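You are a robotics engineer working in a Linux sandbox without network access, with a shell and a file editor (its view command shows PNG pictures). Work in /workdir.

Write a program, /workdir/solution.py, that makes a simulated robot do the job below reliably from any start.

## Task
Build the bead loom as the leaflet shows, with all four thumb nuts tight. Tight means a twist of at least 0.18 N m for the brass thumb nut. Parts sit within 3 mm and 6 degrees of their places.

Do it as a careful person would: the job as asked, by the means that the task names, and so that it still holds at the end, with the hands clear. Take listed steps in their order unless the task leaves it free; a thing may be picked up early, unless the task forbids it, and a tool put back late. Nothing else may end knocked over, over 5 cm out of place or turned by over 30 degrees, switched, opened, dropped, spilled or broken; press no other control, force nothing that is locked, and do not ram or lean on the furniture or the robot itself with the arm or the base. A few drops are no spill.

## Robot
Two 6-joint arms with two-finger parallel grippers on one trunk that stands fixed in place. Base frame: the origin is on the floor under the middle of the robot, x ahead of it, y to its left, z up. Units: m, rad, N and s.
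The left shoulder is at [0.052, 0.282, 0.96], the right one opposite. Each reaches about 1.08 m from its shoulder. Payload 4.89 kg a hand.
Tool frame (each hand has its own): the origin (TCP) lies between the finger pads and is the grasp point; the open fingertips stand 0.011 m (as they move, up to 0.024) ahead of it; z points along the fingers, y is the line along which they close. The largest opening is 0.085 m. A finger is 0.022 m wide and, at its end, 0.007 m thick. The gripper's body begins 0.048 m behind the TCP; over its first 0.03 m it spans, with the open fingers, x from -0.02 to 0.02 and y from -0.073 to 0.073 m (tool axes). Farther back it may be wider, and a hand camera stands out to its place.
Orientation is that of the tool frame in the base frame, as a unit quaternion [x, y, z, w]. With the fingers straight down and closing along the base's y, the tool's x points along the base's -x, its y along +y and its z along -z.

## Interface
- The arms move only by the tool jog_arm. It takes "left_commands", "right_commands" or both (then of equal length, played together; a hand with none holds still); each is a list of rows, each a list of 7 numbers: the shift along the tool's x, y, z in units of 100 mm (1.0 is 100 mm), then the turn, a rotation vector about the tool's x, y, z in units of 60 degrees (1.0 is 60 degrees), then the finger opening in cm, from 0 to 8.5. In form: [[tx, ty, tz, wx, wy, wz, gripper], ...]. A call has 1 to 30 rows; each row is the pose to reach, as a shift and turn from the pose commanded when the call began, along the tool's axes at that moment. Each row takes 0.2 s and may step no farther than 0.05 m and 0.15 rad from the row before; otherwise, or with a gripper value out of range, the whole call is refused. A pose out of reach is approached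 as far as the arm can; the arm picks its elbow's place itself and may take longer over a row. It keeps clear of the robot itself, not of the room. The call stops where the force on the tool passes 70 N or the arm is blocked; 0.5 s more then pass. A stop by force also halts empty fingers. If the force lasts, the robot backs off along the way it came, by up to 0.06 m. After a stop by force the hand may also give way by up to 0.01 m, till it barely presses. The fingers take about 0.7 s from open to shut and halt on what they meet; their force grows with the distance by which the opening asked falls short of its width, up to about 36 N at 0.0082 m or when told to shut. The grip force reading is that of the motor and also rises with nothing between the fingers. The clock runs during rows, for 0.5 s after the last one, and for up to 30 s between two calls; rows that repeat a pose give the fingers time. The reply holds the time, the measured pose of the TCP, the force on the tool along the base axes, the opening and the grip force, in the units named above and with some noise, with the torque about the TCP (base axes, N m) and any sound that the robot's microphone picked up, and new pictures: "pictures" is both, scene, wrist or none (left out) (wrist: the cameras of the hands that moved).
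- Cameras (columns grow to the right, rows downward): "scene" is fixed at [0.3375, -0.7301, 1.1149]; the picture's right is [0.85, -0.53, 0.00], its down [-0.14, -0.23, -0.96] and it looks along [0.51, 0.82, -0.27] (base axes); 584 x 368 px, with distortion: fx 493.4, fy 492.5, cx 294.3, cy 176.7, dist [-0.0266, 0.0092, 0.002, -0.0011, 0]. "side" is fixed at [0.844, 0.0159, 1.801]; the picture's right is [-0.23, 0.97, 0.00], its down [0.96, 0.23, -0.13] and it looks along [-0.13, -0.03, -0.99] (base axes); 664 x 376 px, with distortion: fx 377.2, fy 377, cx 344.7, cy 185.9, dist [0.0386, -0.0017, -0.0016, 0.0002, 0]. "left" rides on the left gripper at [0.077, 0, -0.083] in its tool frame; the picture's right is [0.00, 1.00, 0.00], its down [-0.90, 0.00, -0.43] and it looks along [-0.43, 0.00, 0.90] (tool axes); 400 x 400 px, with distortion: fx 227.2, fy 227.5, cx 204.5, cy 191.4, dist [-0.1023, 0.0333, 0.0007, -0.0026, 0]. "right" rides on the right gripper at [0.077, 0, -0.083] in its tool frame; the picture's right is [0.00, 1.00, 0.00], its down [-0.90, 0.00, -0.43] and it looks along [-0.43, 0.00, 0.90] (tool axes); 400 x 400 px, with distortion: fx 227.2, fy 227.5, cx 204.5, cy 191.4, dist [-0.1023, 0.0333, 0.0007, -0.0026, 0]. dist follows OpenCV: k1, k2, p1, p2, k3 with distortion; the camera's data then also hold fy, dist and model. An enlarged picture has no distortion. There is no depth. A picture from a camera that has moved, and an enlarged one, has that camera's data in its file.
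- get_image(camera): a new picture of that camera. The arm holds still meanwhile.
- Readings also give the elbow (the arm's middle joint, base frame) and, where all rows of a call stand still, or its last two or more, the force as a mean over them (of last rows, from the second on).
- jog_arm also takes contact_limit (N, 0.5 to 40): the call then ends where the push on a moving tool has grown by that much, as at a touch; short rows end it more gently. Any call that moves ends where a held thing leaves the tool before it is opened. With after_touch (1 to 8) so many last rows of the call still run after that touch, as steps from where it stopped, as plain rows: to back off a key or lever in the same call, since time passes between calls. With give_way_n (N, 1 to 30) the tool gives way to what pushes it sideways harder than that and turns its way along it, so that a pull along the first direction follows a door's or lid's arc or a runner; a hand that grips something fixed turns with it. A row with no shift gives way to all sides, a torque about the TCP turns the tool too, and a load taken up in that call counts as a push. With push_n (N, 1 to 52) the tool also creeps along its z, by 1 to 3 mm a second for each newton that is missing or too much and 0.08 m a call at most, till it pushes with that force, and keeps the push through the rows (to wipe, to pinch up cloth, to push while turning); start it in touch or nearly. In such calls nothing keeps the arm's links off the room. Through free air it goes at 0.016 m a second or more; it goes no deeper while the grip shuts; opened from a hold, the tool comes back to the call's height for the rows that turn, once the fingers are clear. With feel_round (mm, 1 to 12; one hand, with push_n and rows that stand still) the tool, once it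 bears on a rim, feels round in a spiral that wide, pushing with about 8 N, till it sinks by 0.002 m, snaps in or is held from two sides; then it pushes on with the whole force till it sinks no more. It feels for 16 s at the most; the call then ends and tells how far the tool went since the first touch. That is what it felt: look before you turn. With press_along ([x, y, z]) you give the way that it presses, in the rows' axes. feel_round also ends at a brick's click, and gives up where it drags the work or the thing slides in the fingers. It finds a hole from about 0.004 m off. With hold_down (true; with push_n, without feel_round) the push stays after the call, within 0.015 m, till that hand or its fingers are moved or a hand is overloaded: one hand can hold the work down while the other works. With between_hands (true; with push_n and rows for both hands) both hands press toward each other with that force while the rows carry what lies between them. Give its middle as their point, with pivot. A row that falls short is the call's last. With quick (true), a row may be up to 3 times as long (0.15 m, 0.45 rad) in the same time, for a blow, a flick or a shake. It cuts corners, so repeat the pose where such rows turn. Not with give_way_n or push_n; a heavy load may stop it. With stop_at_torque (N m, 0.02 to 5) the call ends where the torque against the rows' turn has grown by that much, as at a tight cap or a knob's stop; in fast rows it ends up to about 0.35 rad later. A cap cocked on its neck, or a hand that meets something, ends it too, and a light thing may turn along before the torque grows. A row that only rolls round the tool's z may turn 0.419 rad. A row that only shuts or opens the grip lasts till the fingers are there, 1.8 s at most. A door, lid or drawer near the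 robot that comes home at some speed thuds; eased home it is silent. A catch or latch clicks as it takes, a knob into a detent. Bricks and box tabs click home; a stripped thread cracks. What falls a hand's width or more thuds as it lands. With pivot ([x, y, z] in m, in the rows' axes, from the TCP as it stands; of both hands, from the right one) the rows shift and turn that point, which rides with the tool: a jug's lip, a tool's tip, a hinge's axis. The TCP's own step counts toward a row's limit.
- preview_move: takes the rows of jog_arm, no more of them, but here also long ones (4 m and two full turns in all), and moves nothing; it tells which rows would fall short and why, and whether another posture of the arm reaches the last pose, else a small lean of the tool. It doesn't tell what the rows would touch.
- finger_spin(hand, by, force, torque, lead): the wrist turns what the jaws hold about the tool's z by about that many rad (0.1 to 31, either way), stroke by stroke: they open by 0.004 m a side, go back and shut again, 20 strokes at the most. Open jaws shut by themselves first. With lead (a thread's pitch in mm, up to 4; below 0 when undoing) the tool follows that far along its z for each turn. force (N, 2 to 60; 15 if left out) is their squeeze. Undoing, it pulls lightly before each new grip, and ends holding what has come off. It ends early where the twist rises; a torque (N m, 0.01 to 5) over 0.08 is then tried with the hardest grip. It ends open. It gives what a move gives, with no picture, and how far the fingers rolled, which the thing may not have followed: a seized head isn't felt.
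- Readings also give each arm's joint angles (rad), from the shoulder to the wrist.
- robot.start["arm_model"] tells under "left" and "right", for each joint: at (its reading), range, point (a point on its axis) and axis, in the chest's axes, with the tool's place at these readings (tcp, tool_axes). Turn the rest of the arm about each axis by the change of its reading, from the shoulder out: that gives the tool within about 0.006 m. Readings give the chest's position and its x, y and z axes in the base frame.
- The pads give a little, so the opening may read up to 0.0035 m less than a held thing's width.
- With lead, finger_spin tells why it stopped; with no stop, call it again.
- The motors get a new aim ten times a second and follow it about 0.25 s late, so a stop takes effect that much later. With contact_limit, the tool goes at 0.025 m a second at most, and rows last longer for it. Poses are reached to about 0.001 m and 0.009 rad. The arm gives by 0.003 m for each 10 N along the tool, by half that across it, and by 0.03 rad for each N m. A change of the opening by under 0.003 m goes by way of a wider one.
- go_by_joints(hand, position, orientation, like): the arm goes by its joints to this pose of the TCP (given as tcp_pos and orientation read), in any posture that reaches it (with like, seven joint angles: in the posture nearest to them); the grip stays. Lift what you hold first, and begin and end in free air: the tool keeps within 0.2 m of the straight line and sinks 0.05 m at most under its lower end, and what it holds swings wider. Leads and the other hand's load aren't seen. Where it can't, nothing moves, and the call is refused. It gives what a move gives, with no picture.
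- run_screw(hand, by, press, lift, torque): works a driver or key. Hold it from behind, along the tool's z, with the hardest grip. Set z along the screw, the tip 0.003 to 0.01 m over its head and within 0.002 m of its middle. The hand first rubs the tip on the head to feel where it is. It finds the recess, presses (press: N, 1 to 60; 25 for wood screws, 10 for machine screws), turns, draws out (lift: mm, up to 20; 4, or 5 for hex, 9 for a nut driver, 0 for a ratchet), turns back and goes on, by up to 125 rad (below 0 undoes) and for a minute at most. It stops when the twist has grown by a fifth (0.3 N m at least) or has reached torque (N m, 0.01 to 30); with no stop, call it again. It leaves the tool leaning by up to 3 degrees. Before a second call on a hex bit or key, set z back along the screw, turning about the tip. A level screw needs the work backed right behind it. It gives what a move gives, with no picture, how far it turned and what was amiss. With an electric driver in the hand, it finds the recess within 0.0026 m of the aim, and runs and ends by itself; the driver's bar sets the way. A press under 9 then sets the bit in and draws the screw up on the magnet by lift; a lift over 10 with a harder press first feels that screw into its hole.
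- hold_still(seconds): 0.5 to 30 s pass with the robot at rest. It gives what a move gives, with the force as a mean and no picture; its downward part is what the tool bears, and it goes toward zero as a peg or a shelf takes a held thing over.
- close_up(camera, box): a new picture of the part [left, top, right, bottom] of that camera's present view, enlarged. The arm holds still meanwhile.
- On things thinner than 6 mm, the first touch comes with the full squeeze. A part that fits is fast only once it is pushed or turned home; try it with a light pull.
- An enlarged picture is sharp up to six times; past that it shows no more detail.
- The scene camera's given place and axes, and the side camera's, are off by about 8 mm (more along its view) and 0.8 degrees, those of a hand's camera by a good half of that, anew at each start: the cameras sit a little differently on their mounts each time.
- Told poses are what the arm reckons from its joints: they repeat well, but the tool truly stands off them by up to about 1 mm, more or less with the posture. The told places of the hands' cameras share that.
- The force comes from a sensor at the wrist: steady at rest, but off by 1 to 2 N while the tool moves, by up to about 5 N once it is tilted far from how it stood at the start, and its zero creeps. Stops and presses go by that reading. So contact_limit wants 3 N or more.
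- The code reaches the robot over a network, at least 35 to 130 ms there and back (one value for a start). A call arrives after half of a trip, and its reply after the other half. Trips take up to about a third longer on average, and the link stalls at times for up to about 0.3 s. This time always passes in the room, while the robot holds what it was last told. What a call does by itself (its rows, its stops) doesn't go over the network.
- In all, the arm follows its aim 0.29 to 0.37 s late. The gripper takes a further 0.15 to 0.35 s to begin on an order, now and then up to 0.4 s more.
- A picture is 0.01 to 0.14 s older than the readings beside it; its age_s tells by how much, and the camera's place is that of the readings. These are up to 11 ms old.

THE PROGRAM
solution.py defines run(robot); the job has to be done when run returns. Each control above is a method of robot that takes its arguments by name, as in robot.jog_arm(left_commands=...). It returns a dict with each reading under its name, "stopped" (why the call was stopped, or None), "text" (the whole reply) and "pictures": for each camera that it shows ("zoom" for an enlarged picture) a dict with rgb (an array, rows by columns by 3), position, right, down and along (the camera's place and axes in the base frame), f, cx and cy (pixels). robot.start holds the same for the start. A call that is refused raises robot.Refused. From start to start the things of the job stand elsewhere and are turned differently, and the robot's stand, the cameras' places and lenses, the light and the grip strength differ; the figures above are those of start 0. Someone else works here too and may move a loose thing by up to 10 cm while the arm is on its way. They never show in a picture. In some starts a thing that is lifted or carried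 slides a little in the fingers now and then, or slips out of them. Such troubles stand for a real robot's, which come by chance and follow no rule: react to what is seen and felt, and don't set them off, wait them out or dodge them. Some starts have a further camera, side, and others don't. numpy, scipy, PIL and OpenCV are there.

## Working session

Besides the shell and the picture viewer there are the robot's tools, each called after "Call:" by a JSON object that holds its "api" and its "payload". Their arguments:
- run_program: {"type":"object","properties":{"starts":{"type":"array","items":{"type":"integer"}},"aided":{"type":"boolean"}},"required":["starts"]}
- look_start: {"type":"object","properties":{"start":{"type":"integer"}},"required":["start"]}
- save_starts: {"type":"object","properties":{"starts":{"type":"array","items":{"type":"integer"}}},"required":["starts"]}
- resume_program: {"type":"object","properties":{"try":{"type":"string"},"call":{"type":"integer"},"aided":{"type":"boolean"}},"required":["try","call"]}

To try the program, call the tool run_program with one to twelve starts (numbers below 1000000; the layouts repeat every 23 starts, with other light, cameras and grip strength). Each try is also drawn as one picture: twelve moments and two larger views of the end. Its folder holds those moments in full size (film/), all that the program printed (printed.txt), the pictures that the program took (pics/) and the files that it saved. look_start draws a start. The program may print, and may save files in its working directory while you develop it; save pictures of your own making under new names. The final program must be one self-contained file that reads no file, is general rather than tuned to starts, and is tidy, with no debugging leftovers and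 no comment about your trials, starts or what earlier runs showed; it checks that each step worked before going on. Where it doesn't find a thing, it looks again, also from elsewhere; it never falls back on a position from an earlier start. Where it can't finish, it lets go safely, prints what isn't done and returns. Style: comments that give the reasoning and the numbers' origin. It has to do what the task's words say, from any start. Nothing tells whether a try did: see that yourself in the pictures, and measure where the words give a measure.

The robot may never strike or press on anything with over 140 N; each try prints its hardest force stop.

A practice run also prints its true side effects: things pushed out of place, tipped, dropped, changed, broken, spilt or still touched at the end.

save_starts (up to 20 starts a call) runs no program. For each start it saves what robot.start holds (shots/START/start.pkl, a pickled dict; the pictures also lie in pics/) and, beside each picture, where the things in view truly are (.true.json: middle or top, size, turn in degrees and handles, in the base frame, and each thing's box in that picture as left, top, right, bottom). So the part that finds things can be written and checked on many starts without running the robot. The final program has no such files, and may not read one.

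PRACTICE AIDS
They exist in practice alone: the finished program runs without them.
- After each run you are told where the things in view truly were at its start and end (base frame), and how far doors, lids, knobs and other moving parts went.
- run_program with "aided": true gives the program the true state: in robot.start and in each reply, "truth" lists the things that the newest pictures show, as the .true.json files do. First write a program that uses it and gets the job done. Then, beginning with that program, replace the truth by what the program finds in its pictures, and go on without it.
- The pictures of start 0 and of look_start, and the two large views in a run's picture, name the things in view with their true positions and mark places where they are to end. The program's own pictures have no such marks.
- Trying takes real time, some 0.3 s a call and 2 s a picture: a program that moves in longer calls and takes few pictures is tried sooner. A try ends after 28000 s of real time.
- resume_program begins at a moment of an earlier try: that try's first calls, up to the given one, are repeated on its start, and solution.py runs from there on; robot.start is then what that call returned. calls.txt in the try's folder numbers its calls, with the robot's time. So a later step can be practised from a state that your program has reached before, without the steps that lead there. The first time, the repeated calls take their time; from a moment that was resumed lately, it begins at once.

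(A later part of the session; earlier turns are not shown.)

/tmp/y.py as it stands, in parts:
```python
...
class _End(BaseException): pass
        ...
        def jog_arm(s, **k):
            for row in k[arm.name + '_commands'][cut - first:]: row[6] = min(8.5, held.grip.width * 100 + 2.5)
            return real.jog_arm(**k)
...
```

```bash
cd /workdir && cat src/f_arm.py && sed -n 1,209p src/b_parts.py
```

```text
# ---------------------------------------------------------------- arms
DOWN = pose(axes=np.diag([-1.0, 1.0, -1.0]))  # fingers down, the hand camera toward the robot
OPEN = 85 * MM
ROLL_LIMIT = 2.95  # the last joint ends at 3.05 rad
TURN_STEP, ROLL_STEP = 0.14, 0.41  # a row may turn by 0.15 rad, or by 0.419 rad if it only rolls


class Trouble(Exception):
    """A step did not go as planned; the job looks again and makes a new attempt."""


def yaw_and_lean(tool):
    """Split a tool pose into a yaw about the vertical and a lean of the fingers that turns along with it."""
    lean = turn_between(-Z, tool[:3, 2])
    yaw = heading(-lean.T @ tool[:3, 0])
    return yaw, turn(-yaw * Z) @ turn_vector(lean)


class Arm:
    """One arm. Rows count from the commanded pose, which the robot never tells, so `aim` keeps track of it."""

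    def __init__(self, robot, readings, name):
        self.robot, self.readings, self.name = robot, readings, name
        model = robot.start["arm_model"][name]
        points, axes = np.array(model["point"]), np.array(model["axis"])
        hinge, wrist = axes[1], axes[5] * ((points[6] - points[5]) @ axes[5])
        self.shoulder = np.array(robot.start["chest position"]) + points[0]
        self.span = sum(np.linalg.norm(np.cross(points[b] - points[a], hinge)) for a, b in ((1, 3), (3, 4)))
        self.offset = (points[5] - points[0]) @ hinge
        self.wrist_link = np.linalg.norm(wrist)
        self.tool_length = np.linalg.norm(model["tcp"] - points[5] - wrist)
        self.home = pose(self.shoulder + (0.4, 0, 0.05)) @ DOWN  # folded up, clear of the other arm's reach
        self.aim, self.opening = self.tool, OPEN
        self.camera = Camera()
        self.first_view = View(robot.start["pictures"][name], self.camera, [self.hand])
        self.mount = inverse(self.tool) @ self.first_view.told
        self.pads = self.first_view, Thing(make_pads(self.width), self.tool)
        find_pads(*self.pads)

    @property
    def tool(self):
        return pose(self.read("tcp_pos"), Rotation.from_quat(self.read("orientation")).as_matrix())

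    @property
    def width(self):
        return float(self.read("grip_width"))

    @property
    def hand(self):
        return Thing(make_hand(round(self.width / MM)), self.tool)

    def read(self, key):
        return np.array(self.readings[f"{self.name}_{key}"])

    def call(self, control, **arguments):
        try:
            reply = control(**arguments)
        except self.robot.Refused as refusal:
            raise Trouble(f"the robot refused a call ({refusal})") from None
        self.readings.update(reply)
        return reply

    def posture(self, tool):
        """Spare reach, roll of the last joint and nearness to the wrist's singularity at a tool pose."""
        fingers = tool[:3, 2]
        wrist = tool[:3, 3] - self.tool_length * fingers - self.shoulder
        bearing = heading(wrist) - np.arcsin(np.clip(self.offset / np.hypot(*wrist[:2]), -1, 1))
        hinge = np.array([-np.sin(bearing), np.cos(bearing), 0])
        link = unit(np.cross(fingers, hinge))
        stretch = np.linalg.norm(np.cross(wrist - self.wrist_link * link, hinge))
        roll = np.arctan2(np.cross(link, tool[:3, 0]) @ fingers, -link @ tool[:3, 0])
        return min(self.span - stretch, stretch - 0.25), roll, abs(fingers @ hinge)

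    def spare(self, *tools):
        """The least spare reach over some tool poses; below 0 where a joint does not allow one."""
        postures = [self.posture(tool) for tool in tools]
        return min(reach if abs(roll) < ROLL_LIMIT and sideways < 0.9 else -1 for reach, roll, sideways in postures)

    def rolled(self, tool, roll):
        """The tool pose turned about its fingers until the last joint stands at this angle."""
        return tool @ spin(Z, self.posture(tool)[1] - roll)

    def within_reach(self, tool):
        """The tool pose, drawn in toward the shoulder at its height if it is too far out."""
        inward = unit((self.shoulder - tool[:3, 3]) * [1, 1, 0])
        return pose(1.3 * max(0, MM - self.posture(tool)[0]) * inward) @ tool

    def route(self, start, goal, step):
        """Poses along a straight line, gently started and ended, rolling the way that the joint allows."""
        (yaw, lean), (end_yaw, end_lean) = yaw_and_lean(start), yaw_and_lean(goal)
        way = goal[:3, 3] - start[:3, 3]
        nearest = (end_yaw - yaw + np.pi) % (2 * np.pi) - np.pi
        options = []
        for sweep in (nearest, nearest - np.copysign(2 * np.pi, nearest)):
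            rows = max(np.linalg.norm(way) / step, (abs(sweep) + np.linalg.norm(end_lean - lean)) / TURN_STEP)
            count = int(np.ceil(1.25 * rows + 1e-6))
            t = np.arange(1, count + 1) / count
            poses = [pose(start[:3, 3] + s * way, turn((yaw + s * sweep) * Z) @ turn(lean + s * (end_lean - lean)))
                     @ DOWN for s in t - 0.25 * np.sin(2 * np.pi * t) / (2 * np.pi)]
            rolls = np.unwrap([self.posture(p)[1] for p in (start, *poses)])
            options.append((max(np.abs(rolls).max(), ROLL_LIMIT + 0.08), poses))
        poses = min(options, key=lambda option: option[0])[1]
        if step > 0.02 and any(self.posture(tool)[0] < 0 for tool in poses):  # a leaning hand swings the wrist out
            return self.route(start, goal, 0.02)
        return [self.within_reach(tool) for tool in poses]

    def play(self, poses, opening=None, **options):
        """Go through tool poses, 30 to a call. Returns why the arm stopped early, or None."""
        self.opening = self.opening if opening is None else opening
        for first in range(0, len(poses), 30):
            start, rows, rotation = self.aim, [], np.zeros(3)
            for target in poses[first:first + 30]:
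                step = inverse(start) @ target
                short = turn_vector(step)  # past half a turn, the long way round is the one that follows on
                rotation = min(short, short - 2 * np.pi * unit(short), key=lambda v: np.linalg.norm(v - rotation))
                rows.append(np.r_[step[:3, 3] / 0.1, rotation / (np.pi / 3), self.opening * 100].tolist())
            stopped = self.call(self.robot.jog_arm, **{f"{self.name}_commands": rows}, **options)["stopped"]
            self.aim = poses[first + len(rows) - 1]
            if "push_n" in options or (stopped and "contact_limit" in options):
                # The aim stays on the line of the rows or of the push, as far along as the tool got.
                way = Z if "push_n" in options else unit((self.aim - start)[:3, 3])
                self.aim = pose(way * ((self.tool - self.aim)[:3, 3] @ way)) @ self.aim
            elif stopped:
                self.aim = self.tool
            if stopped:
                return stopped
        return None

    def move(self, *goals, opening=None, step=0.045):
        """Go through poses in free air, pausing at each so that no corner is cut."""
        poses, start = [], self.aim
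        for goal in map(self.within_reach, goals):
            if not np.allclose(goal, start, atol=1e-5):
                poses += [*self.route(start, goal, step), goal]
            start = goal
        if stopped := self.play(poses, opening):
            raise Trouble(f"the {self.name} arm was stopped ({stopped})")
        error = inverse(self.aim) @ self.tool
        if np.linalg.norm(error[:3, 3]) > 8 * MM:
            self.aim = self.tool
            raise Trouble(f"the {self.name} arm did not arrive")
        if poses:  # the joints land up to 1 mm off, at random; a running mean of the readings keeps the aim true
            self.aim = self.aim @ pose(0.2 * error[:3, 3], turn(0.2 * turn_vector(error)))

    def grip(self, opening):
        """Open or shut the fingers where the hand stands. Returns the width that they reach."""
        self.play([self.aim], opening)
        return self.width

    def feel(self, goal, step, limit=4):
        """Creep straight toward a pose until the tool touches something. Returns the distance that is left.

        The arm stops 0.3 s late and gives 0.3 mm a newton, so each mm of `step` adds 5 N to the touch.
        """
        way = (goal - self.aim)[:3, 3]
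        count = min(int(np.linalg.norm(way) / step) + 1, 30)
        self.play([pose(-way * k / count) @ goal for k in reversed(range(count))], contact_limit=limit)
        return float((goal - self.aim)[:3, 3] @ unit(way))

    def look(self, target=None, radius=0.0, others=()):
        """A picture from the hand's camera; given a point, an enlarged one of what lies within a radius of it."""
        if target is None:
            picture = self.call(self.robot.get_image, camera=self.name)["pictures"][self.name]
        else:
            view = copy.copy(self.first_view)
            view.told = self.tool @ self.mount
            half = min(radius * view.focal[0] / np.linalg.norm(target - view.eye), view.size.min() / 2 - 1)
            middle = np.clip(view.project(target), half, view.size - half)
            box = [round(value) for value in (*(middle - half), *(middle + half))]
            picture = self.call(self.robot.close_up, camera=self.name, box=box)["pictures"]["zoom"]
        view = View(picture, self.camera, [self.hand, *others])
        view.told = self.tool @ self.mount  # the picture's own pose strays from the tool's by 3 mm as the wrist rolls
        return view

    def viewpoint(self, target, distance, yaw, slant):
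        """The tool pose in reach that comes nearest to seeing a point from this distance, yaw and slant."""
        options = itertools.product((0, 0.15, 0.3, 0.45, 0.6), (0, 0.3, -0.3, 0.6, -0.6, 0.9, -0.9), (1, 0.85, 1.2))
        for more, aside, scale in sorted(options, key=lambda o: o[0] + 0.4 * abs(o[1]) + abs(o[2] - 1)):
            sight = spin(Z, yaw + aside) @ spin(Y, -slant - more) @ pose(axes=np.column_stack([Y, X, -Z]))
            tool = pose(target) @ sight @ shift(z=-distance * scale) @ inverse(self.mount)
            if self.spare(tool) > 0.012 and tool[2, 3] > target[2] + 0.135:
                return tool
        return None


# All sizes are in mm, measured in enlarged pictures of the kit and in the leaflet's plan view.
STUDS = [(x, y) for y in (-40, 40) for x in (-50, 50)]
PLATE, STUD_TOP, SIDE_HEIGHT, RAIL_HEIGHT, NUT_HEIGHT = 17, 83.2, 50, 9, 14
ROLLER_NOTCH, COIL_NOTCH = (112, 30), (80, 10)  # distance from the middle, depth
PIN_RADIUS = 4


def make_board():
    shape = Shape("board", "felt", 12)
    shape.solid((-165, -360, -10), (165, 360, 0))
    for sign in (-1, 1):  # the felt's border within the wooden frame
        shape.edge((157 * sign, -351.7, -0.7), (157 * sign, 351.7, -0.7), Z, Z)
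        shape.edge((-157, 351.7 * sign, -0.7), (157, 351.7 * sign, -0.7), Z, Z)
    return shape.finish()


def make_border():
    """The board's wooden frame, with some mm to spare."""
    shape = Shape("border", "wood", 12)
    for sign in (-1, 1):
        shape.solid((161 * sign - 6, -362, -10), (161 * sign + 6, 362, 1))
        shape.solid((-167, 356 * sign - 6, -10), (167, 356 * sign + 6, 1))
    return shape.finish()


def make_racks():
    """What is fixed on the board: battens for the rails, pegs for the sides and cradles for the bars."""
    shape = Shape("racks", "wood", 6)
    for sign in (-1, 1):
        shape.solid((90 * sign - 4, -261, 0), (90 * sign + 4, -169, 7.5))
        for y in (190, 245):
            shape.solid((50 * sign - 3, y - 3, 0), (50 * sign + 3, y + 3, 6))
        for x, y in itertools.product((-60, 75), (-306, 309)):
            shape.solid((x + 40 * sign - 4, y - 10, 0), (x + 40 * sign + 4, y + 10, 17))
    return shape.finish()


def make_slab(name, low, high, material=None):
    shape = Shape(name, material, 6)
    shape.solid(low, high)
    return shape.finish()


@lru_cache(maxsize=None)
def make_margin(shape):
    """The room that the fingers need beside the middle of a part."""
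    half = (min(shape.high[0] / MM + 8, 40), shape.high[1] / MM + 24, shape.high[2] / MM + 16)
    return make_slab("margin", np.negative(half), half)


def make_base():
    shape = Shape("base", "wood", 6)
    shape.block((-139.2, -56.4, 3), (139.2, 56.4, PLATE - 1.2))  # to the middle of its rounded edges
    for sign in (-1, 1):
        shape.block((60 * sign - 3.4, -25.6, PLATE), (60 * sign + 3.4, 25.6, PLATE + 6), bottom=False)
    for x, y in STUDS:
        shape.rod((x, y, (PLATE + STUD_TOP - 1.5) / 2), Z, 2.9, STUD_TOP - 1.5 - PLATE)
        shape.circle(np.array([x, y, STUD_TOP]), Z, 1.8, hole=True)
    return shape.finish()


def make_dish():
    shape = Shape("dish", "teal", 5)
    shape.outline((-55, -28, -9), (55, 28, 9))
    shape.solid((-55, -28, -9), (55, 28, -6))
    for sign in (-1, 1):
        shape.solid((-55, 26.75 * sign - 1.25, -9), (55, 26.75 * sign + 1.25, 9))
        shape.solid((53.75 * sign - 1.25, -28, -9), (53.75 * sign + 1.25, 28, 9))
        shape.edge((-52.5, 25.5 * sign, 9), (52.5, 25.5 * sign, 9), Z, Z)
        shape.edge((52.5 * sign, -25.5, 9), (52.5 * sign, 25.5, 9), Z, Z)
    return shape.finish()


def make_side():
    shape = Shape("side", "dark", 5)
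    top = SIDE_HEIGHT / 2
    half = [(0, top)]
    for middle, depth in (COIL_NOTCH, ROLLER_NOTCH):
        half += [(middle - 6.2, top), (middle - 5, top - 1.2), (middle - 5, top - depth),
                 (middle + 5, top - depth), (middle + 5, top - 1.2), (middle + 6.2, top)]
    half += [(130, top), (130, -top)]
    profile = np.array([(-x, z) for x, z in half[:0:-1]] + half[1:], float)
    corners = np.insert(profile, 1, 0, axis=1)
    ways = unit(np.roll(corners, -1, axis=0) - corners)
    normals = np.cross(ways, Y)
    for i, corner in enumerate(corners):
        following = corners[(i + 1) % len(corners)]
        if np.linalg.norm(following - corner) > 4:
            for sign in (-1, 1):
                shape.edge(corner + 8 * sign * Y, following + 8 * sign * Y, normals[i], sign * Y)
        if ways[i] @ normals[i - 1] < 0:
            shape.edge(corner - 8 * Y, corner + 8 * Y, normals[i - 1], normals[i])
    for sign in (-1, 1):
        for a, b, depth in ((0, 75, 0), (75, 85, COIL_NOTCH[1]), (85, 107, 0), (107, 117, ROLLER_NOTCH[1]),
                            (117, 130, 0)):
            shape.solid((min(a * sign, b * sign), -8, -top), (max(a * sign, b * sign), 8, top - depth))
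        for face in (-1, 1):
            shape.circle(np.array([50 * sign, 0, face * top]), face * Z, 3.5, hole=True)
    return shape.finish()


def make_rail():
    shape = Shape("rail", "wood", 5)
    shape.block((-130, -8, -RAIL_HEIGHT / 2), (130, 8, RAIL_HEIGHT / 2))
    for sign, face in itertools.product((-1, 1), repeat=2):
        shape.circle(np.array([50 * sign, 0, face * RAIL_HEIGHT / 2]), face * Z, 3.5, hole=True)
    return shape.finish()


def make_bar(name, material, radius):
    shape = Shape(name, material, 3)
    shape.rod((0, 0, 0), X, radius, 59.4)
    for sign in (-1, 1):
        shape.rod((39.5 * sign, 0, 0), X, PIN_RADIUS, 19.6)
        shape.circle(29.7 * sign * X, sign * X, radius)
        shape.circle(48.8 * sign * X, sign * X, PIN_RADIUS)  # where the chamfer begins
    return shape.finish()


def make_nut():
    shape = Shape("nut", "brass", 3)
    shape.rod((0, 0, 2), Z, 12.8, 10)  # the knurled wheel
    shape.rod((0, 0, -5), Z, 7.3, 4)  # the boss under it
    shape.circle(6.6 * Z, Z, 12.5)
    shape.circle(-2.6 * Z, -Z, 12.5)
    shape.circle(-7 * Z, -Z, 7.3)
    shape.circle(7 * Z, Z, 3.4, hole=True)
    shape.circle(-7 * Z, -Z, 3.9, hole=True)
    return shape.finish()


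BOARD, BASE, DISH, SIDE, RAIL, NUT = make_board(), make_base(), make_dish(), make_side(), make_rail(), make_nut()
ROLLER, COIL = make_bar("roller", "wood", 10.8), make_bar("coil bar", "steel", 6.1)
BORDER, RACKS = make_border(), make_racks()
TABLE = make_slab("table", (-210, -575, -60), (500, 575, -10), "table")
LOOM_ROOM = make_slab("loom's room", (-133, -51, PLATE + 1), (133, 51, 110))
LEAFLET = make_slab("leaflet", (0, -300, 0), (60, 300, 400))


# Where a part belongs on the base, and how far above that it can first touch the loom on its way in.
Place = namedtuple("Place", "shape frame entry")


def make_places():
    """The places in the leaflet's order: dish, sides, rollers, coil bars, cap rails, nuts."""
    def place(shape, x, y, z, entry):
        yaw = np.pi / 2 if shape in (ROLLER, COIL) else 0
        return Place(shape, shift(x * MM, y * MM, z * MM) @ spin(Z, yaw), entry * MM)

    top = PLATE + SIDE_HEIGHT
    places = [place(DISH, 0, 0, PLATE + 9, 7)]
    places += [place(SIDE, 0, y, PLATE + SIDE_HEIGHT / 2, STUD_TOP - PLATE) for y in (-40, 40)]
    for shape, (x, depth) in ((ROLLER, ROLLER_NOTCH), (COIL, COIL_NOTCH)):
        entry = depth - PIN_RADIUS + shape.high[2] / MM
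        places += [place(shape, x * sign, 0, top - depth + PIN_RADIUS, entry) for sign in (-1, 1)]
    places += [place(RAIL, 0, y, top + RAIL_HEIGHT / 2, STUD_TOP - top) for y in (-40, 40)]
    top += RAIL_HEIGHT
    return places + [place(NUT, x, y, top + NUT_HEIGHT / 2, STUD_TOP - top) for x, y in STUDS]


PLACES = make_places()


@lru_cache(maxsize=None)
def make_loom(filled):
    """The base with the parts in these places. The dish and the bars have play, so they lend it no edges."""
    loom = Shape("loom", "wood", 6)
    loom.add(BASE, np.eye(4))
    for shape, frame, _ in (PLACES[index] for index in filled):
        loom.add(shape, frame, edges=shape not in (DISH, ROLLER, COIL))
    return loom.finish()


def fingertip(opening):
    """How far the fingertips stand ahead of the TCP: they swing on 57 mm links, 11 to 24 mm."""
    return 11 * MM + 53 * MM * (np.sqrt(1 - (opening / (114.3 * MM) - 0.087) ** 2) - 0.755)


def make_pads(opening):
    """The light grey flanks of the two finger pads, which the hand camera always has before it."""
    shape = Shape("pads", "black", 2)
    gap, tip = opening / 2 / MM, fingertip(opening) / MM
    for sign in (-1, 1):
        inner, outer = sign * (gap + 1.4), sign * (gap + 6.6)
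        shape.edge((11, inner, tip - 37), (11, inner, tip - 3), X, -sign * Y)
        shape.edge((11, outer, tip - 37), (11, outer, tip - 14), X, sign * Y)
        shape.edge((11, inner + sign, tip - 37.5), (11, outer - sign, tip - 37.5), X, -Z)
        shape.solid((-11, min(inner, outer), tip - 37.5), (10, max(inner, outer), tip))
    return shape.finish()


@lru_cache(maxsize=None)
def make_hand(millimetres):
    """The gripper at this opening, with its camera, as boxes that enclose it in the tool frame."""
    shape = Shape("hand", "black", 6)
    gap, tip = millimetres / 2, fingertip(millimetres * MM) / MM
    shape.solid((-38, -45, -200), (38, 45, -70))
    shape.solid((-20, -73, -110), (20, 73, -56))
    shape.solids.append(np.array([(55, -25, -112), (100, 25, -70)]) * MM)  # the camera hides nothing from itself
    for x, inner, outer, back, front in ((11, gap, gap + 7, tip - 38, tip),  # pad
                                         (9, gap, gap + 11, tip - 38, tip - 3),  # its backing, which tapers
                                         (9, gap, gap + 14, tip - 38, tip - 9),
                                         (14, gap + 2, gap + 22, tip - 70, tip - 36),  # finger
                                         (20, gap + 8, min(gap + 45, 73), -70, tip - 54)):  # knuckle
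        shape.solid((-x, inner, back), (x, outer, front))
        shape.solid((-x, -outer, back), (x, -inner, front))
    return shape.finish()
```

```bash
cd /workdir && ls runs | tail -8 && sed -n 355,385p runs/029_start62/calls.txt | cut -c1-200; cat dev/x_dev.py; cat runs/030*/printed.txt | head -40
```

```text
027_start16
028_start15
029_start60
029_start61
029_start62
029_start64
029_start65
030_start62
355 795.3 s jog_arm
356 798.4 s jog_arm
357 802.6 s jog_arm
358 806.7 s jog_arm
359 811.0 s jog_arm
360 815.2 s jog_arm
361 819.5 s jog_arm
362 823.6 s jog_arm
363 827.8 s jog_arm
364 831.9 s jog_arm
365 836.2 s jog_arm
366 840.4 s jog_arm
367 844.7 s jog_arm
368 849.8 s jog_arm
369 854.2 s jog_arm
370 856.5 s jog_arm
371 858.5 s jog_arm
372 863.2 s jog_arm
373 864.5 s jog_arm
374 865.5 s jog_arm
375 865.6 s get_image
376 867.2 s jog_arm
377 869.0 s jog_arm
378 871.7 s jog_arm
379 872.8 s jog_arm
380 873.9 s jog_arm
381 880.5 s jog_arm


# ================= development wrapper (not part of the final program)
import pickle, traceback, time, functools
np.set_printoptions(precision=1, suppress=True, linewidth=200)
_LOG, _DEPTH, _STATE = [], [0], {}
def _log(*a): _LOG.append('  ' * _DEPTH[0] + ' '.join(map(str, a)))
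def _pack(r):
    r = dict(r)
    if r.get('pictures'):
        r['pictures'] = {k: dict(p, rgb=cv2.imencode('.png', np.ascontiguousarray(p['rgb']))[1].tobytes()) for k, p in r['pictures'].items()}
    return r
class _Proxy:
    def __init__(s, robot):
        s._r, s.start, s.Refused, s.calls, s.last = robot, robot.start, robot.Refused, [('start', {}, _pack(robot.start))], dict(robot.start)
    def __getattr__(s, name):
        f = getattr(s._r, name)
        def g(**k):
            try: r = f(**k)
            except s.Refused as e:
                s.calls.append((name, k, str(e))); _log('REFUSED', name, e); raise
            s.calls.append((name, k, _pack(r))); s.last.update(r)
            n = len(s.calls) - 1
            if name == 'jog_arm':
                for h in ('left', 'right'):
                    if h + '_commands' in k:
                        o = {a: b for a, b in k.items() if 'commands' not in a and a != 'press_along'}
                        _log(f"#{n} t={r['t']} {h[0].upper()} {len(k[h + '_commands'])}rows", o or '', np.array(r[h + '_tcp_pos']) * 1000, 'F', np.array(r[h + '_contact_force']),
                             'Tz %.3f' % r[h + '_torque'][2], 'w %.1f' % (r[h + '_grip_width'] * 1000), 'j %.2f' % r[h + '_joint angles'][-1],
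                             ('STOP ' + r['stopped'][:70]) if r['stopped'] else '', *[f'SOUND {v}' for a, v in r.items() if 'sound' in a and v])
            else: _log(f"#{n} t={r.get('t')}", name, k)
            return r
        return g
def _near(name, p):
    T = [t for t in _STATE['robot'].last.get('truth') or [] if name.split()[-1] in t['name'].split()[-1]]
    if not T: return ''
    t = min(T, key=lambda t: np.linalg.norm(np.array(t['centre']) - p))
    c = np.array(t['centre']) - (0.042 * Z if name == 'base' else 0)
    return f"err {(p - c) * 1000} true yaw {t['yaw']} tilt {t['tilt']}"
def _show(v):
    if isinstance(v, Thing):
        return f"{v.shape.name}@{v.position * 1000} yaw {np.degrees(heading(v.frame[:3, 0])):.1f} tilt {np.degrees(tilt(v.frame)):.1f} s={v.support:.2f} " + _near(v.shape.name, v.position)
    if isinstance(v, Transfer): return f"[{v.arm.name} {_show(v.part)} cost {v.grip.cost:.2f} lean {angle_between(v.pick[:3, 2], -Z):.2f}]"
    if isinstance(v, (Arm, Shape)): return v.name
    if isinstance(v, np.ndarray) and v.shape == (4, 4): return f"T{v[:3, 3] * 1000}/{np.degrees(heading(v[:3, 0])):.1f}/{np.degrees(min(tilt(v), np.pi - tilt(v))):.1f}"
    if isinstance(v, (float, np.floating)): return f"{v:.4f}"
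    if isinstance(v, (list, tuple, View)): return '.'
    return str(v)
def _trace(cls, names):
    for name in names.split():
        if not hasattr(cls, name): continue
        def wrap(f, name=name):
            @functools.wraps(f)
            def g(self, *a, **k):
                _log('>', name, *map(_show, a)); n = len(_LOG); _DEPTH[0] += 1; t0 = time.process_time()
                try: r = f(self, *a, **k)
                except Trouble as e:
                    _log('!!', e); raise
                finally: _DEPTH[0] -= 1
                extra = _show(self.site.base) if name == 'refit_loom' else _near(a[1].shape.name, r[:3, 3]) if name == 'sight' else ''
                if r is not None and not isinstance(r, list):
                    if len(_LOG) == n: _LOG[-1] += f' = {_show(r)} {extra}'
                    else: _log('<', name, '=', _show(r), extra)
                if name == 'take_stock':
                    for p in self.site.loose: _log('   ', _show(p))
                return r
            return g
        setattr(cls, name, wrap(getattr(cls, name)))
_trace(Job, 'find_bench survey take_stock refit_loom sits_in fetch take sight see_held set_down relocate stand_up put_aside align wiggle seat insert start_nut resume_nut nut_height screw move_base free_hands nudge clear_away find_parts')
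_trace(Bench, 'rummage')
_run = run
def run(robot):
    _STATE['robot'] = proxy = _Proxy(robot)
    t0 = time.process_time()
    try: _run(proxy)
    except Exception:
        _log(traceback.format_exc()); print(traceback.format_exc()[-900:])
    except BaseException as e:
        print('END', type(e).__name__)
    finally:
        print('t', proxy.last['t'], 'calls', len(proxy.calls), 'cpu %.0f' % (time.process_time() - t0))
        open(_STATE.get('log', 'log.txt'), 'w').write('\n'.join(_LOG) + '\n')
        if 'log' not in _STATE: pickle.dump(proxy.calls, open('calls.pkl', 'wb'))
grip 21.6 [-0.05, 0.09, 0.04] [('base', -93.0), (' nut', -131.0)]
0 j -2.339 Tz 0.19 [('base', -93.0), (' nut', -131.0)]
1 j -2.311 Tz 0.21 [('base', -93.0), (' nut', -132.0)]
2 j -2.288 Tz 0.18 [('base', -93.0), (' nut', -132.0)]
3 j -2.265 Tz 0.21 [('base', -93.0), (' nut', -133.0)]
4 j -2.239 Tz 0.14 [('base', -93.0), (' nut', -133.0)]
5 j -2.215 Tz 0.16 [('base', -93.0), (' nut', -133.0)]
6 j -2.189 Tz 0.13 [('base', -93.0), (' nut', -134.0)]
7 j -2.162 Tz 0.15 [('base', -93.0), (' nut', -134.0)]
8 j -2.138 Tz 0.16 [('base', -93.0), (' nut', -134.0)]
9 j -2.114 Tz 0.14 [('base', -93.0), (' nut', -134.0)]
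10 j -2.086 Tz 0.13 [('base', -93.0), (' nut', -135.0)]
11 j -2.061 Tz 0.13 [('base', -93.0), (' nut', -135.0)]
12 j -2.037 Tz 0.09 [('base', -93.0), (' nut', -135.0)]
13 j -2.012 Tz 0.12 [('base', -93.0), (' nut', -135.0)]
```

```bash
cd /workdir && grep -n "stop_at_torque\|torque" runs/029_start62/log.txt | tail -40 | cut -c1-220
```

```text
455:    #235 t=456.8 L 30rows {'stop_at_torque': 0.12} [847.5  30.4 860.3] F [-0.2 -0.2  1.3] Tz 0.040 w 25.2 j -1.18 
456:    #236 t=459.9 L 12rows {'stop_at_torque': 0.12} [847.7  30.2 860. ] F [-0.3 -0.4  4. ] Tz 0.040 w 25.2 j -2.85 
458:    #238 t=469.1 L 15rows {'stop_at_torque': 0.12} [847.   30.2 857.3] F [-0.1  0.1  0.4] Tz 0.030 w 25.2 j -2.85 
460:    #240 t=478.0 L 15rows {'stop_at_torque': 0.12} [847.4  30.1 857.1] F [-1.1 -0.1  0.9] Tz 0.030 w 25.6 j -2.85 
462:    #242 t=486.4 L 15rows {'stop_at_torque': 0.12} [847.6  30.1 855.8] F [-0.3  0.2  0.9] Tz 0.040 w 25.9 j -2.85 
464:    #244 t=494.9 L 15rows {'stop_at_torque': 0.12} [847.4  30.1 855.1] F [-1.   0.1  0.4] Tz 0.020 w 25.9 j -2.85 
466:    #246 t=504.5 L 15rows {'stop_at_torque': 0.12} [847.5  30.  854.2] F [-1.2 -0.1  0.8] Tz 0.000 w 25.9 j -2.85 
468:    #248 t=513.0 L 15rows {'stop_at_torque': 0.12} [847.2  30.3 854.5] F [-0.5 -0.5  1.5] Tz -0.120 w 25.6 j -0.93 STOP stopped in row 12 (left hand): the torque grew by the amount asked; th
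470:    #250 t=521.3 L 30rows {'stop_at_torque': 0.27} [847.3  30.2 854.6] F [0.1 0.5 0.8] Tz -0.030 w 25.2 j 2.49 STOP stopped in row 12 (left hand): the torque grew by the amount asked; th
505:    #271 t=564.0 R 30rows {'stop_at_torque': 0.12} [843.  -69.8 860.2] F [ 3.  -1.   1.8] Tz 0.040 w 25.9 j 1.18 
506:    #272 t=567.1 R 12rows {'stop_at_torque': 0.12} [843.2 -69.6 859.8] F [1.2 0.6 2.9] Tz 0.040 w 25.9 j 2.85 
508:    #274 t=575.6 R 15rows {'stop_at_torque': 0.12} [843.  -69.9 858.3] F [ 0.6 -0.1  0.6] Tz 0.000 w 25.2 j 2.85 
510:    #276 t=584.0 R 15rows {'stop_at_torque': 0.12} [842.8 -69.8 857. ] F [ 0.9  0.  -0.8] Tz 0.040 w 25.2 j 2.85 
512:    #278 t=592.3 R 15rows {'stop_at_torque': 0.12} [842.7 -70.  856.5] F [0.1 0.  0. ] Tz 0.020 w 25.6 j 2.85 
514:    #280 t=600.8 R 15rows {'stop_at_torque': 0.12} [842.7 -69.6 855.4] F [ 0.6 -0.7 -0.2] Tz 0.030 w 25.6 j 2.85 
516:    #282 t=609.1 R 15rows {'stop_at_torque': 0.12} [842.5 -69.8 854.8] F [-0.3  0.6 -0.2] Tz 0.030 w 25.9 j 2.85 
518:    #284 t=617.1 R 15rows {'stop_at_torque': 0.12} [842.5 -69.3 854.9] F [0.1 0.7 0.5] Tz -0.010 w 25.6 j 1.36 STOP stopped in row 13 (right hand): the torque grew by the amount asked; t
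520:    #286 t=623.5 R 30rows {'stop_at_torque': 0.27} [843.2 -70.2 854.8] F [0.6 0.1 0.6] Tz -0.010 w 25.2 j -2.72 STOP stopped in row 6 (right hand): the torque grew by the amount asked; th
554:    #306 t=665.2 L 30rows {'stop_at_torque': 0.12} [766.3  33.9 859.5] F [ 0.4 -0.1  1.1] Tz 0.050 w 25.6 j -1.18 
555:    #307 t=668.3 L 12rows {'stop_at_torque': 0.12} [767.3  32.9 859.2] F [ 0.1 -0.3  3.5] Tz 0.030 w 25.6 j -2.85 
557:    #309 t=676.6 L 15rows {'stop_at_torque': 0.12} [766.6  33.  858. ] F [ 0.  -0.2  0.4] Tz 0.040 w 25.9 j -2.85 
559:    #311 t=685.0 L 15rows {'stop_at_torque': 0.12} [766.9  33.  857.6] F [0.6 0.1 0.9] Tz 0.060 w 25.9 j -2.85 
561:    #313 t=693.8 L 15rows {'stop_at_torque': 0.12} [766.5  33.  856.8] F [ 0.7 -1.   0.6] Tz 0.030 w 25.9 j -2.85 
563:    #315 t=702.5 L 15rows {'stop_at_torque': 0.12} [766.3  33.1 855.8] F [-0.1  0.   1. ] Tz 0.040 w 25.6 j -2.85 
565:    #317 t=710.9 L 15rows {'stop_at_torque': 0.12} [766.2  33.1 855. ] F [-0.4  0.2  1.6] Tz 0.040 w 25.2 j -2.85 
567:    #319 t=718.8 L 15rows {'stop_at_torque': 0.12} [766.3  32.2 854.7] F [-1.8 -0.2  0.6] Tz 0.050 w 25.6 j -0.80 STOP stopped in row 12 (left hand): the torque grew by the amount asked; th
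569:    #321 t=726.9 L 30rows {'stop_at_torque': 0.27} [766.3  32.7 854.6] F [-0.7 -0.3  0.2] Tz 0.000 w 25.6 j 2.63 STOP stopped in row 8 (left hand): the torque grew by the amount asked; the
631:    #355 t=795.3 R 30rows {'stop_at_torque': 0.12} [762.  -67.1 860. ] F [-0.4  0.5  0.4] Tz 0.040 w 25.2 j 1.18 
632:    #356 t=798.4 R 12rows {'stop_at_torque': 0.12} [761.6 -67.  859.7] F [-0.6  0.7  2.1] Tz 0.030 w 25.2 j 2.85 
634:    #358 t=806.7 R 15rows {'stop_at_torque': 0.12} [761.4 -67.  858.3] F [0.3 1.  0.2] Tz 0.040 w 25.6 j 2.85 
636:    #360 t=815.2 R 15rows {'stop_at_torque': 0.12} [761.9 -66.7 857.6] F [-0.1  0.3  0.2] Tz 0.050 w 25.6 j 2.85 
638:    #362 t=823.6 R 15rows {'stop_at_torque': 0.12} [762.3 -66.6 856.7] F [0.4 0.5 0.6] Tz 0.030 w 25.9 j 2.85 
640:    #364 t=831.9 R 15rows {'stop_at_torque': 0.12} [762.1 -66.6 855.4] F [-0.6  0.9 -0.1] Tz 0.040 w 25.9 j 2.85 
642:    #366 t=840.4 R 15rows {'stop_at_torque': 0.12} [761.7 -66.9 854.9] F [-0.6  0.8  0.3] Tz 0.040 w 25.9 j 2.85 
644:    #368 t=849.8 R 15rows {'stop_at_torque': 0.12} [761.6 -66.6 854.8] F [0.3 2.1 0.4] Tz 0.100 w 25.6 j 2.85 
646:    #370 t=856.5 R 15rows {'stop_at_torque': 0.12} [761.2 -67.3 855. ] F [0.  0.7 0.3] Tz -0.020 w 25.6 j -1.83 STOP stopped in row 5 (right hand): the torque grew by the amount asked; th
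648:    #372 t=863.2 R 30rows {'stop_at_torque': 0.27} [762.1 -67.3 855. ] F [ 0.  -0.1  0.6] Tz -0.060 w 25.2 j -2.35 STOP stopped in row 15 (right hand): the torque grew by the amount asked; t
```

```bash
cd /workdir && cat > solution.py <<'EOF'
import numpy as np
def run(robot):
    def yaws():
        T=robot.get_image(camera='right')['truth']
        return [(t['name'][-4:],t['yaw'],round(t['centre'][2],4)) for t in T if 'base' in t['name'] or ('nut' in t['name'] and np.hypot(t['centre'][0]-0.761,t['centre'][1]+0.066)<0.01)]
    def show(tag,r):
        print(tag,'t',r['t'],'j %.3f'%r['right_joint angles'][-1],'Tz %.2f'%r['right_torque'][2],'z',r['right_tcp_pos'][2],'w',r['right_grip_width'],yaws())
    print(yaws())
    for q in (0.18,0.22,0.27,0.35):
        r=robot.finger_spin(hand='right',by=1.0,force=60,torque=q,lead=1)
        print([l for l in r['text'].split('\n') if not l.startswith(('left','right','chest','t:'))][:4], r['stopped'])
        show('spin %.2f'%q,r)
    r=robot.finger_spin(hand='right',by=-1.2,force=60,lead=-1)
    print([l for l in r['text'].split('\n') if not l.startswith(('left','right','chest','t:'))][:4], r['stopped'])
    show('undo',r)
    r=robot.jog_arm(right_commands=[[0,0,0,0,0,0,0]]*8); show('grip',r)
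    for k in range(16):
        r=robot.jog_arm(right_commands=[[0,0,0,0,0,0.1/(np.pi/3),0]])
        show(k,r)
EOF
```

```text
(no output)
```

Call:
{"api": "resume_program", "payload": {"try": "029_start62", "call": 373, "aided": true}}

```text
start 62: the program ran to its end; ended at 934 s after 45 calls; force stops 0; side effects: loom nut is still touched; picture: runs/031_start62/film.png
truly, at the start (base frame, m): bead loom base middle [0.875, -0.025, 0.792], turned -90.0 degrees; teal bead dish middle [0.656, -0.131, 0.759], turned 69.0 degrees; notched loom side middle [0.81, 0.165, 0.775], turned 0.0 degrees; loom cap rail middle [0.81, -0.215, 0.762], turned 0.0 degrees; warp roller middle [0.885, 0.284, 0.766], turned -90.0 degrees; coil bar middle [0.885, -0.331, 0.766], turned -90.0 degrees; notched loom side middle [0.757, 0.355, 0.765], turned 179.0 degrees; loom cap rail middle [0.81, -0.265, 0.762], turned 0.0 degrees; warp roller middle [0.75, 0.284, 0.766], turned -90.0 degrees; coil bar middle [0.75, -0.331, 0.766], turned -90.0 degrees; brass thumb nut middle [0.756, -0.107, 0.757], turned -3.0 degrees; brass thumb nut middle [0.625, -0.029, 0.747], turned 21.0 degrees; brass thumb nut middle [0.653, -0.32, 0.757], turned 53.0 degrees; brass thumb nut middle [0.632, 0.02, 0.749], turned 67.0 degrees; blue bead board middle [0.81, -0.025, 0.753], turned -90.0 degrees
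truly, at the end (base frame, m): bead loom base middle [0.803, -0.019, 0.792], turned -93.0 degrees; teal bead dish middle [0.803, -0.019, 0.776], turned 88.0 degrees; notched loom side middle [0.763, -0.017, 0.792], turned -92.0 degrees; loom cap rail middle [0.763, -0.017, 0.821], turned 88.0 degrees; warp roller middle [0.8, -0.131, 0.791], turned -92.0 degrees; coil bar middle [0.806, 0.061, 0.811], turned -92.0 degrees; notched loom side middle [0.843, -0.02, 0.792], turned 88.0 degrees; loom cap rail middle [0.843, -0.02, 0.821], turned 88.0 degrees; warp roller middle [0.808, 0.093, 0.791], turned -92.0 degrees; coil bar middle [0.801, -0.099, 0.811], turned -92.0 degrees; brass thumb nut middle [0.846, 0.03, 0.833], turned 113.0 degrees; brass thumb nut middle [0.766, 0.033, 0.833], turned 150.0 degrees; brass thumb nut middle [0.841, -0.07, 0.833], turned -141.0 degrees; brass thumb nut middle [0.761, -0.067, 0.833], turned -133.0 degrees; blue bead board middle [0.81, -0.025, 0.753], turned -90.0 degrees; bead loom leaflet middle [1.078, -0.033, 0.873], turned -91.0 degrees
e wrist rose to the torque asked for'] the twist at the wrist rose to the torque asked for
spin 0.18 t 878.1 j -2.330 Tz 0.01 z 0.8552 w 0.0383 [('base', -93.0, 0.792), (' nut', -132.0, 0.833)]
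['fingers rolled: 0.017', 'strokes: 2', 'stopped: the twist at the wrist rose to the torque asked for'] the twist at the wrist rose to the torque asked for
spin 0.22 t 892.0 j -2.304 Tz 0.02 z 0.8554 w 0.0389 [('base', -93.0, 0.792), (' nut', -133.0, 0.833)]
['fingers rolled: 0.995', 'strokes: 1'] None
spin 0.27 t 900.0 j -1.306 Tz 0.02 z 0.8549 w 0.0383 [('base', -93.0, 0.792), (' nut', -133.0, 0.833)]
['fingers rolled: 0.995', 'strokes: 1'] None
spin 0.35 t 907.9 j -0.304 Tz 0.01 z 0.8548 w 0.0383 [('base', -93.0, 0.792), (' nut', -134.0, 0.833)]
['fingers rolled: -1.204', 'strokes: 2'] None
undo t 916.2 j -1.506 Tz 0.01 z 0.855 w 0.0383 [('base', -93.0, 0.792), (' nut', -65.0, 0.833)]
grip t 918.9 j -1.504 Tz 0.00 z 0.8551 w 0.0252 [('base', -93.0, 0.792), (' nut', -65.0, 0.833)]
0 t 919.8 j -1.400 Tz 0.04 z 0.855 w 0.0252 [('base', -93.0, 0.792), (' nut', -70.0, 0.833)]
1 t 920.8 j -1.302 Tz 0.04 z 0.855 w 0.0252 [('base', -93.0, 0.792), (' nut', -76.0, 0.833)]
2 t 921.7 j -1.203 Tz 0.03 z 0.855 w 0.0252 [('base', -93.0, 0.792), (' nut', -82.0, 0.833)]
3 t 922.6 j -1.105 Tz 0.03 z 0.855 w 0.0252 [('base', -93.0, 0.792), (' nut', -87.0, 0.833)]
4 t 923.5 j -1.004 Tz 0.03 z 0.855 w 0.0252 [('base', -93.0, 0.792), (' nut', -93.0, 0.833)]
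5 t 924.5 j -0.906 Tz 0.04 z 0.8551 w 0.0252 [('base', -93.0, 0.792), (' nut', -98.0, 0.833)]
6 t 925.4 j -0.803 Tz 0.04 z 0.855 w 0.0252 [('base', -93.0, 0.792), (' nut', -104.0, 0.833)]
7 t 926.3 j -0.703 Tz 0.07 z 0.8551 w 0.0252 [('base', -93.0, 0.792), (' nut', -110.0, 0.833)]
8 t 927.2 j -0.609 Tz 0.08 z 0.8551 w 0.0252 [('base', -93.0, 0.792), (' nut', -115.0, 0.833)]
9 t 928.2 j -0.506 Tz 0.12 z 0.855 w 0.0252 [('base', -93.0, 0.792), (' nut', -120.0, 0.833)]
10 t 929.1 j -0.407 Tz 0.16 z 0.8551 w 0.0252 [('base', -93.0, 0.792), (' nut', -124.0, 0.833)]
11 t 930.2 j -0.312 Tz 0.21 z 0.8552 w 0.0252 [('base', -93.0, 0.792), (' nut', -128.0, 0.833)]
12 t 931.2 j -0.211 Tz 0.26 z 0.8552 w 0.0256 [('base', -93.0, 0.792), (' nut', -132.0, 0.833)]
13 t 932.2 j -0.108 Tz 0.19 z 0.8549 w 0.0259 [('base', -93.0, 0.792), (' nut', -132.0, 0.833)]
14 t 933.1 j -0.009 Tz 0.15 z 0.8549 w 0.0259 [('base', -93.0, 0.792), (' nut', -132.0, 0.833)]
15 t 934.1 j 0.096 Tz 0.08 z 0.8549 w 0.0256 [('base', -93.0, 0.792), (' nut', -133.0, 0.833)]
```

```bash
cd /workdir && for s in 60 61 64 65; do echo == $s; grep -A1 "stop_at_torque': 0.27" runs/029_start$s/log.txt | grep -v '^--' | cut -c1-150; done; grep -n "stop_at_torque': 0.27" -A3 runs/029_start60/log.txt | tail -4 | cut -c1-400
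```

```text
== 60
    #260 t=545.2 L 30rows {'stop_at_torque': 0.27} [784.4  66.5 854.3] F [ 0.3 -1.6  0.1] Tz -0.120 w 26.0 j 2.65 STOP stopped in row 8 (left hand): t
    #261 t=546.5 L 1rows  [784.4  66.5 854.3] F [-0.4 -0.7  1. ] Tz 0.020 w 35.7 j 2.65 
    #309 t=677.9 L 30rows {'stop_at_torque': 0.27} [783.1 166.4 855. ] F [-0.2 -1.5  0.1] Tz -0.160 w 25.2 j 2.71 STOP stopped in row 6 (left hand): t
    #310 t=680.0 L 1rows  [783.1 166.4 855. ] F [ 0.6 -1.6  0.5] Tz -0.010 w 37.2 j 2.72 
    #345 t=783.4 R 30rows {'stop_at_torque': 0.27} [704.   65.1 854.4] F [ 0.3  1.2 -0.5] Tz -0.240 w 25.2 j -2.67 STOP stopped in row 7 (right hand):
    #346 t=785.2 R 1rows  [704.   65.1 854.4] F [-0.1  1.2 -0.2] Tz -0.020 w 35.3 j -2.68 
    #379 t=882.6 R 30rows {'stop_at_torque': 0.27} [703.4 164.8 854.6] F [0.4 1.1 0.6] Tz -0.210 w 25.2 j -2.62 STOP stopped in row 9 (right hand): th
    #380 t=883.9 R 1rows  [703.4 164.8 854.7] F [0.  1.1 0.8] Tz -0.020 w 35.3 j -2.62 
== 61
    #281 t=605.8 L 30rows {'stop_at_torque': 0.27} [844.7  28.7 855.2] F [ 0.  -0.3  0.9] Tz -0.180 w 25.6 j 2.60 STOP stopped in row 9 (left hand): t
    #282 t=607.1 L 1rows  [844.7  28.7 855.2] F [0.9 0.  0.4] Tz 0.020 w 35.6 j 2.61 
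    #316 t=711.5 R 30rows {'stop_at_torque': 0.27} [844.9 -71.  854.8] F [-0.4  1.1  0.2] Tz -0.190 w 25.2 j -2.32 STOP stopped in row 16 (right hand)
    #317 t=712.8 R 1rows  [844.9 -71.  854.8] F [0.  0.7 0. ] Tz -0.010 w 35.2 j -2.33 
    #352 t=822.1 L 30rows {'stop_at_torque': 0.27} [765.4  27.8 855.5] F [-1.   0.2 -0.5] Tz -0.230 w 25.2 j 2.64 STOP stopped in row 9 (left hand): t
    #353 t=823.4 L 1rows  [765.3  27.8 855.5] F [-0.2  0.7 -0.8] Tz 0.020 w 35.2 j 2.65 
    #431 t=1002.4 R 30rows {'stop_at_torque': 0.27} [765.1 -71.2 855.5] F [-0.5  0.1 -0.1] Tz -0.150 w 25.6 j -2.85 STOP stopped in row 4 (right hand)
    #432 t=1003.7 R 1rows  [765.2 -71.1 855.5] F [-0.5  0.4 -0.1] Tz -0.010 w 35.2 j -2.86 
== 64
    #208 t=445.7 R 30rows {'stop_at_torque': 0.27} [845.  -30.  854.2] F [-0.7  0.1  0. ] Tz -0.220 w 25.1 j -2.28 STOP stopped in row 19 (right hand)
    #209 t=447.0 R 1rows  [845.1 -30.1 854.2] F [-1.3  0.1  0.4] Tz 0.010 w 35.3 j -2.29 
    #243 t=559.2 L 30rows {'stop_at_torque': 0.27} [844.8  69.9 853.6] F [ 1.3  0.4 -1. ] Tz -0.210 w 25.1 j 2.30 STOP stopped in row 18 (left hand): 
    #244 t=560.6 L 1rows  [844.8  69.9 853.6] F [ 1.2  0.7 -0.4] Tz 0.000 w 35.3 j 2.31 
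    #318 t=748.3 R 30rows {'stop_at_torque': 0.27} [765.  -31.  854.6] F [-0.6 -0.2  1.1] Tz -0.170 w 26.0 j -2.50 STOP stopped in row 12 (right hand)
    #319 t=749.7 R 1rows  [765.  -31.  854.6] F [-0.6  0.1  1. ] Tz 0.010 w 36.0 j -2.52 
    #365 t=881.1 L 30rows {'stop_at_torque': 0.27} [764.7  68.1 854.6] F [ 0.7 -1.  -0.2] Tz -0.190 w 25.1 j 2.54 STOP stopped in row 11 (left hand): 
    #366 t=882.5 L 1rows  [764.7  68.  854.6] F [ 0.7 -1.   0. ] Tz 0.020 w 35.3 j 2.55 
== 65
    #296 t=605.9 L 30rows {'stop_at_torque': 0.27} [844.5  31.7 855. ] F [-0.2 -0.3  0.5] Tz -0.260 w 25.1 j 2.44 STOP stopped in row 13 (left hand): 
    #297 t=607.7 L 1rows  [844.5  31.7 855. ] F [ 0.1 -0.4  0.4] Tz -0.010 w 35.3 j 2.45 
    #332 t=713.0 R 30rows {'stop_at_torque': 0.27} [843.9 -68.8 854.6] F [ 0.3 -0.3 -0.3] Tz -0.160 w 25.1 j -2.44 STOP stopped in row 14 (right hand)
    #333 t=714.3 R 1rows  [843.9 -68.8 854.6] F [ 0.2 -0.6 -0.4] Tz 0.020 w 35.3 j -2.45 
    #367 t=822.7 L 30rows {'stop_at_torque': 0.27} [763.3  31.8 854.5] F [-0.3 -0.8  0.4] Tz -0.210 w 25.1 j 2.69 STOP stopped in row 7 (left hand): t
    #368 t=824.0 L 1rows  [763.3  31.8 854.6] F [-0.5 -0.1  0.3] Tz -0.010 w 35.3 j 2.70 
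    #403 t=930.5 R 30rows {'stop_at_torque': 0.27} [762.9 -68.1 854.9] F [0.  0.4 0.3] Tz -0.160 w 25.1 j -2.60 STOP stopped in row 9 (right hand): th
    #404 t=931.8 R 1rows  [762.9 -68.1 854.9] F [-0.1 -0.1  0.1] Tz 0.020 w 35.3 j -2.62 
660:    #379 t=882.6 R 30rows {'stop_at_torque': 0.27} [703.4 164.8 854.6] F [0.4 1.1 0.6] Tz -0.210 w 25.2 j -2.62 STOP stopped in row 9 (right hand): the torque grew by the amount asked; th
661-    #380 t=883.9 R 1rows  [703.4 164.8 854.7] F [0.  1.1 0.8] Tz -0.020 w 35.3 j -2.62 
662-    #381 t=885.0 R 2rows  [703.3 164.6 879.5] F [ 0.7 -0.1 -0.1] Tz -0.040 w 35.3 j -2.62 
663-    > nut_height right 12
```

```bash
cd /workdir && cat > solution.py <<'EOF'
import numpy as np
from scipy.spatial.transform import Rotation as R
def run(robot):
    S={}
    def jog(rows,**k):
        r=robot.jog_arm(right_commands=[[float(v) for v in row] for row in rows],**k); S.update(r); return r
    def go(p,op):
        for _ in range(2):
            M=R.from_quat(S['right_orientation']).as_matrix()
            d=M.T@(np.array(p)-np.array(S['right_tcp_pos']))
            n=int(np.linalg.norm(d)/0.02)+1
            jog([[*(d*k/n/0.1),0,0,0,op] for k in range(1,n+1)]+[[*(d/0.1),0,0,0,op]])
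    def roll(a,op):
        n=int(abs(a)/0.3)+1
        jog([[0,0,0,0,0,a*k/n/(np.pi/3),op] for k in range(1,n+1)])
    def yaw(p):
        T=robot.get_image(camera='right')['truth']
        return [t['yaw'] for t in T if 'nut' in t['name'] and np.hypot(t['centre'][0]-p[0],t['centre'][1]-p[1])<0.01]
    jog([[0,0,0,0,0,0,3.6]])
    roll(1.0,3.6)
    for p in ((0.7034,0.1648),(0.704,0.0651),(0.7844,0.0665),(0.7831,0.1664)):
        go([*p,0.89],3.6)
        if np.hypot(*(np.array(S['right_tcp_pos'][:2])-p))>0.002: print('out of reach'); break
        go([*p,0.8546],3.6)
        y0=yaw(p)
        jog([[0,0,0,0,0,0,0]]*6)
        out=[]
        for k in range(6):
            r=jog([[0,0,0,0,0,-0.1/(np.pi/3),0]]); out.append((yaw(p)[0],r['right_torque'][2]))
        print('final yaw',y0,'undo',*out)
        out=[]
        for k in range(8):
            r=jog([[0,0,0,0,0,0.09/(np.pi/3),0]]); out.append((yaw(p)[0],r['right_torque'][2]))
        print('   tighten',*out)
        jog([[0,0,0,0,0,0,3.6]]*4)
        go([*p,0.89],3.6)
EOF
```

```text
(no output)
```

Call:
{"api": "resume_program", "payload": {"try": "029_start60", "call": 381, "aided": true}}

```text
start 60: the program ran to its end; ended at 967 s after 115 calls; force stops 0; side effects: none; picture: runs/032_start60/film.png
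truly, at the start (base frame, m): bead loom base middle [0.875, 0.125, 0.792], turned -90.0 degrees; teal bead dish middle [0.726, 0.016, 0.759], turned -132.0 degrees; notched loom side middle [0.81, 0.315, 0.775], turned 0.0 degrees; loom cap rail middle [0.81, -0.065, 0.762], turned 0.0 degrees; warp roller middle [0.885, 0.434, 0.766], turned -90.0 degrees; coil bar middle [0.885, -0.181, 0.766], turned -90.0 degrees; notched loom side middle [0.81, 0.37, 0.775], turned 0.0 degrees; loom cap rail middle [0.81, -0.115, 0.762], turned 0.0 degrees; warp roller middle [0.75, 0.434, 0.766], turned -90.0 degrees; coil bar middle [0.75, -0.181, 0.766], turned -90.0 degrees; brass thumb nut middle [0.635, 0.108, 0.749], turned 60.0 degrees; brass thumb nut middle [0.711, 0.109, 0.757], turned -62.0 degrees; brass thumb nut middle [0.792, -0.267, 0.747], turned 107.0 degrees; brass thumb nut middle [0.678, 0.254, 0.757], turned -179.0 degrees; blue bead board middle [0.81, 0.125, 0.753], turned -90.0 degrees
truly, at the end (base frame, m): bead loom base middle [0.744, 0.115, 0.792], turned -89.0 degrees; teal bead dish middle [0.744, 0.116, 0.776], turned -89.0 degrees; notched loom side middle [0.784, 0.115, 0.792], turned -90.0 degrees; loom cap rail middle [0.704, 0.115, 0.821], turned 91.0 degrees; warp roller middle [0.745, 0.004, 0.791], turned -90.0 degrees; coil bar middle [0.745, 0.036, 0.811], turned -90.0 degrees; notched loom side middle [0.705, 0.115, 0.792], turned -90.0 degrees; loom cap rail middle [0.784, 0.115, 0.821], turned 90.0 degrees; warp roller middle [0.744, 0.228, 0.791], turned -90.0 degrees; coil bar middle [0.745, 0.196, 0.811], turned -90.0 degrees; brass thumb nut middle [0.783, 0.166, 0.833], turned -108.0 degrees; brass thumb nut middle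 [0.705, 0.065, 0.833], turned 70.0 degrees; brass thumb nut middle [0.703, 0.165, 0.833], turned -133.0 degrees; brass thumb nut middle [0.785, 0.066, 0.833], turned -57.0 degrees; blue bead board middle [0.81, 0.125, 0.753], turned -90.0 degrees; bead loom leaflet middle [1.09, 0.104, 0.873], turned -89.0 degrees
final yaw [-131.0] undo (-125.0, -0.19) (-119.0, -0.11) (-114.0, -0.08) (-108.0, -0.06) (-102.0, -0.04) (-96.0, -0.03)
   tighten (-102.0, 0.02) (-106.0, 0.04) (-112.0, 0.06) (-117.0, 0.08) (-121.0, 0.12) (-125.0, 0.17) (-130.0, 0.23) (-133.0, 0.31)
final yaw [76.0] undo (81.0, -0.14) (87.0, -0.07) (93.0, -0.07) (99.0, -0.05) (104.0, -0.04) (110.0, -0.03)
   tighten (105.0, 0.01) (100.0, 0.01) (95.0, 0.05) (90.0, 0.06) (84.0, 0.09) (79.0, 0.15) (74.0, 0.22) (70.0, 0.3)
final yaw [-50.0] undo (-45.0, -0.13) (-40.0, -0.09) (-34.0, -0.06) (-28.0, -0.05) (-23.0, -0.04) (-17.0, -0.05)
   tighten (-22.0, 0.01) (-27.0, 0.02) (-32.0, 0.04) (-37.0, 0.06) (-42.0, 0.09) (-47.0, 0.16) (-52.0, 0.24) (-57.0, 0.31)
out of reach
```

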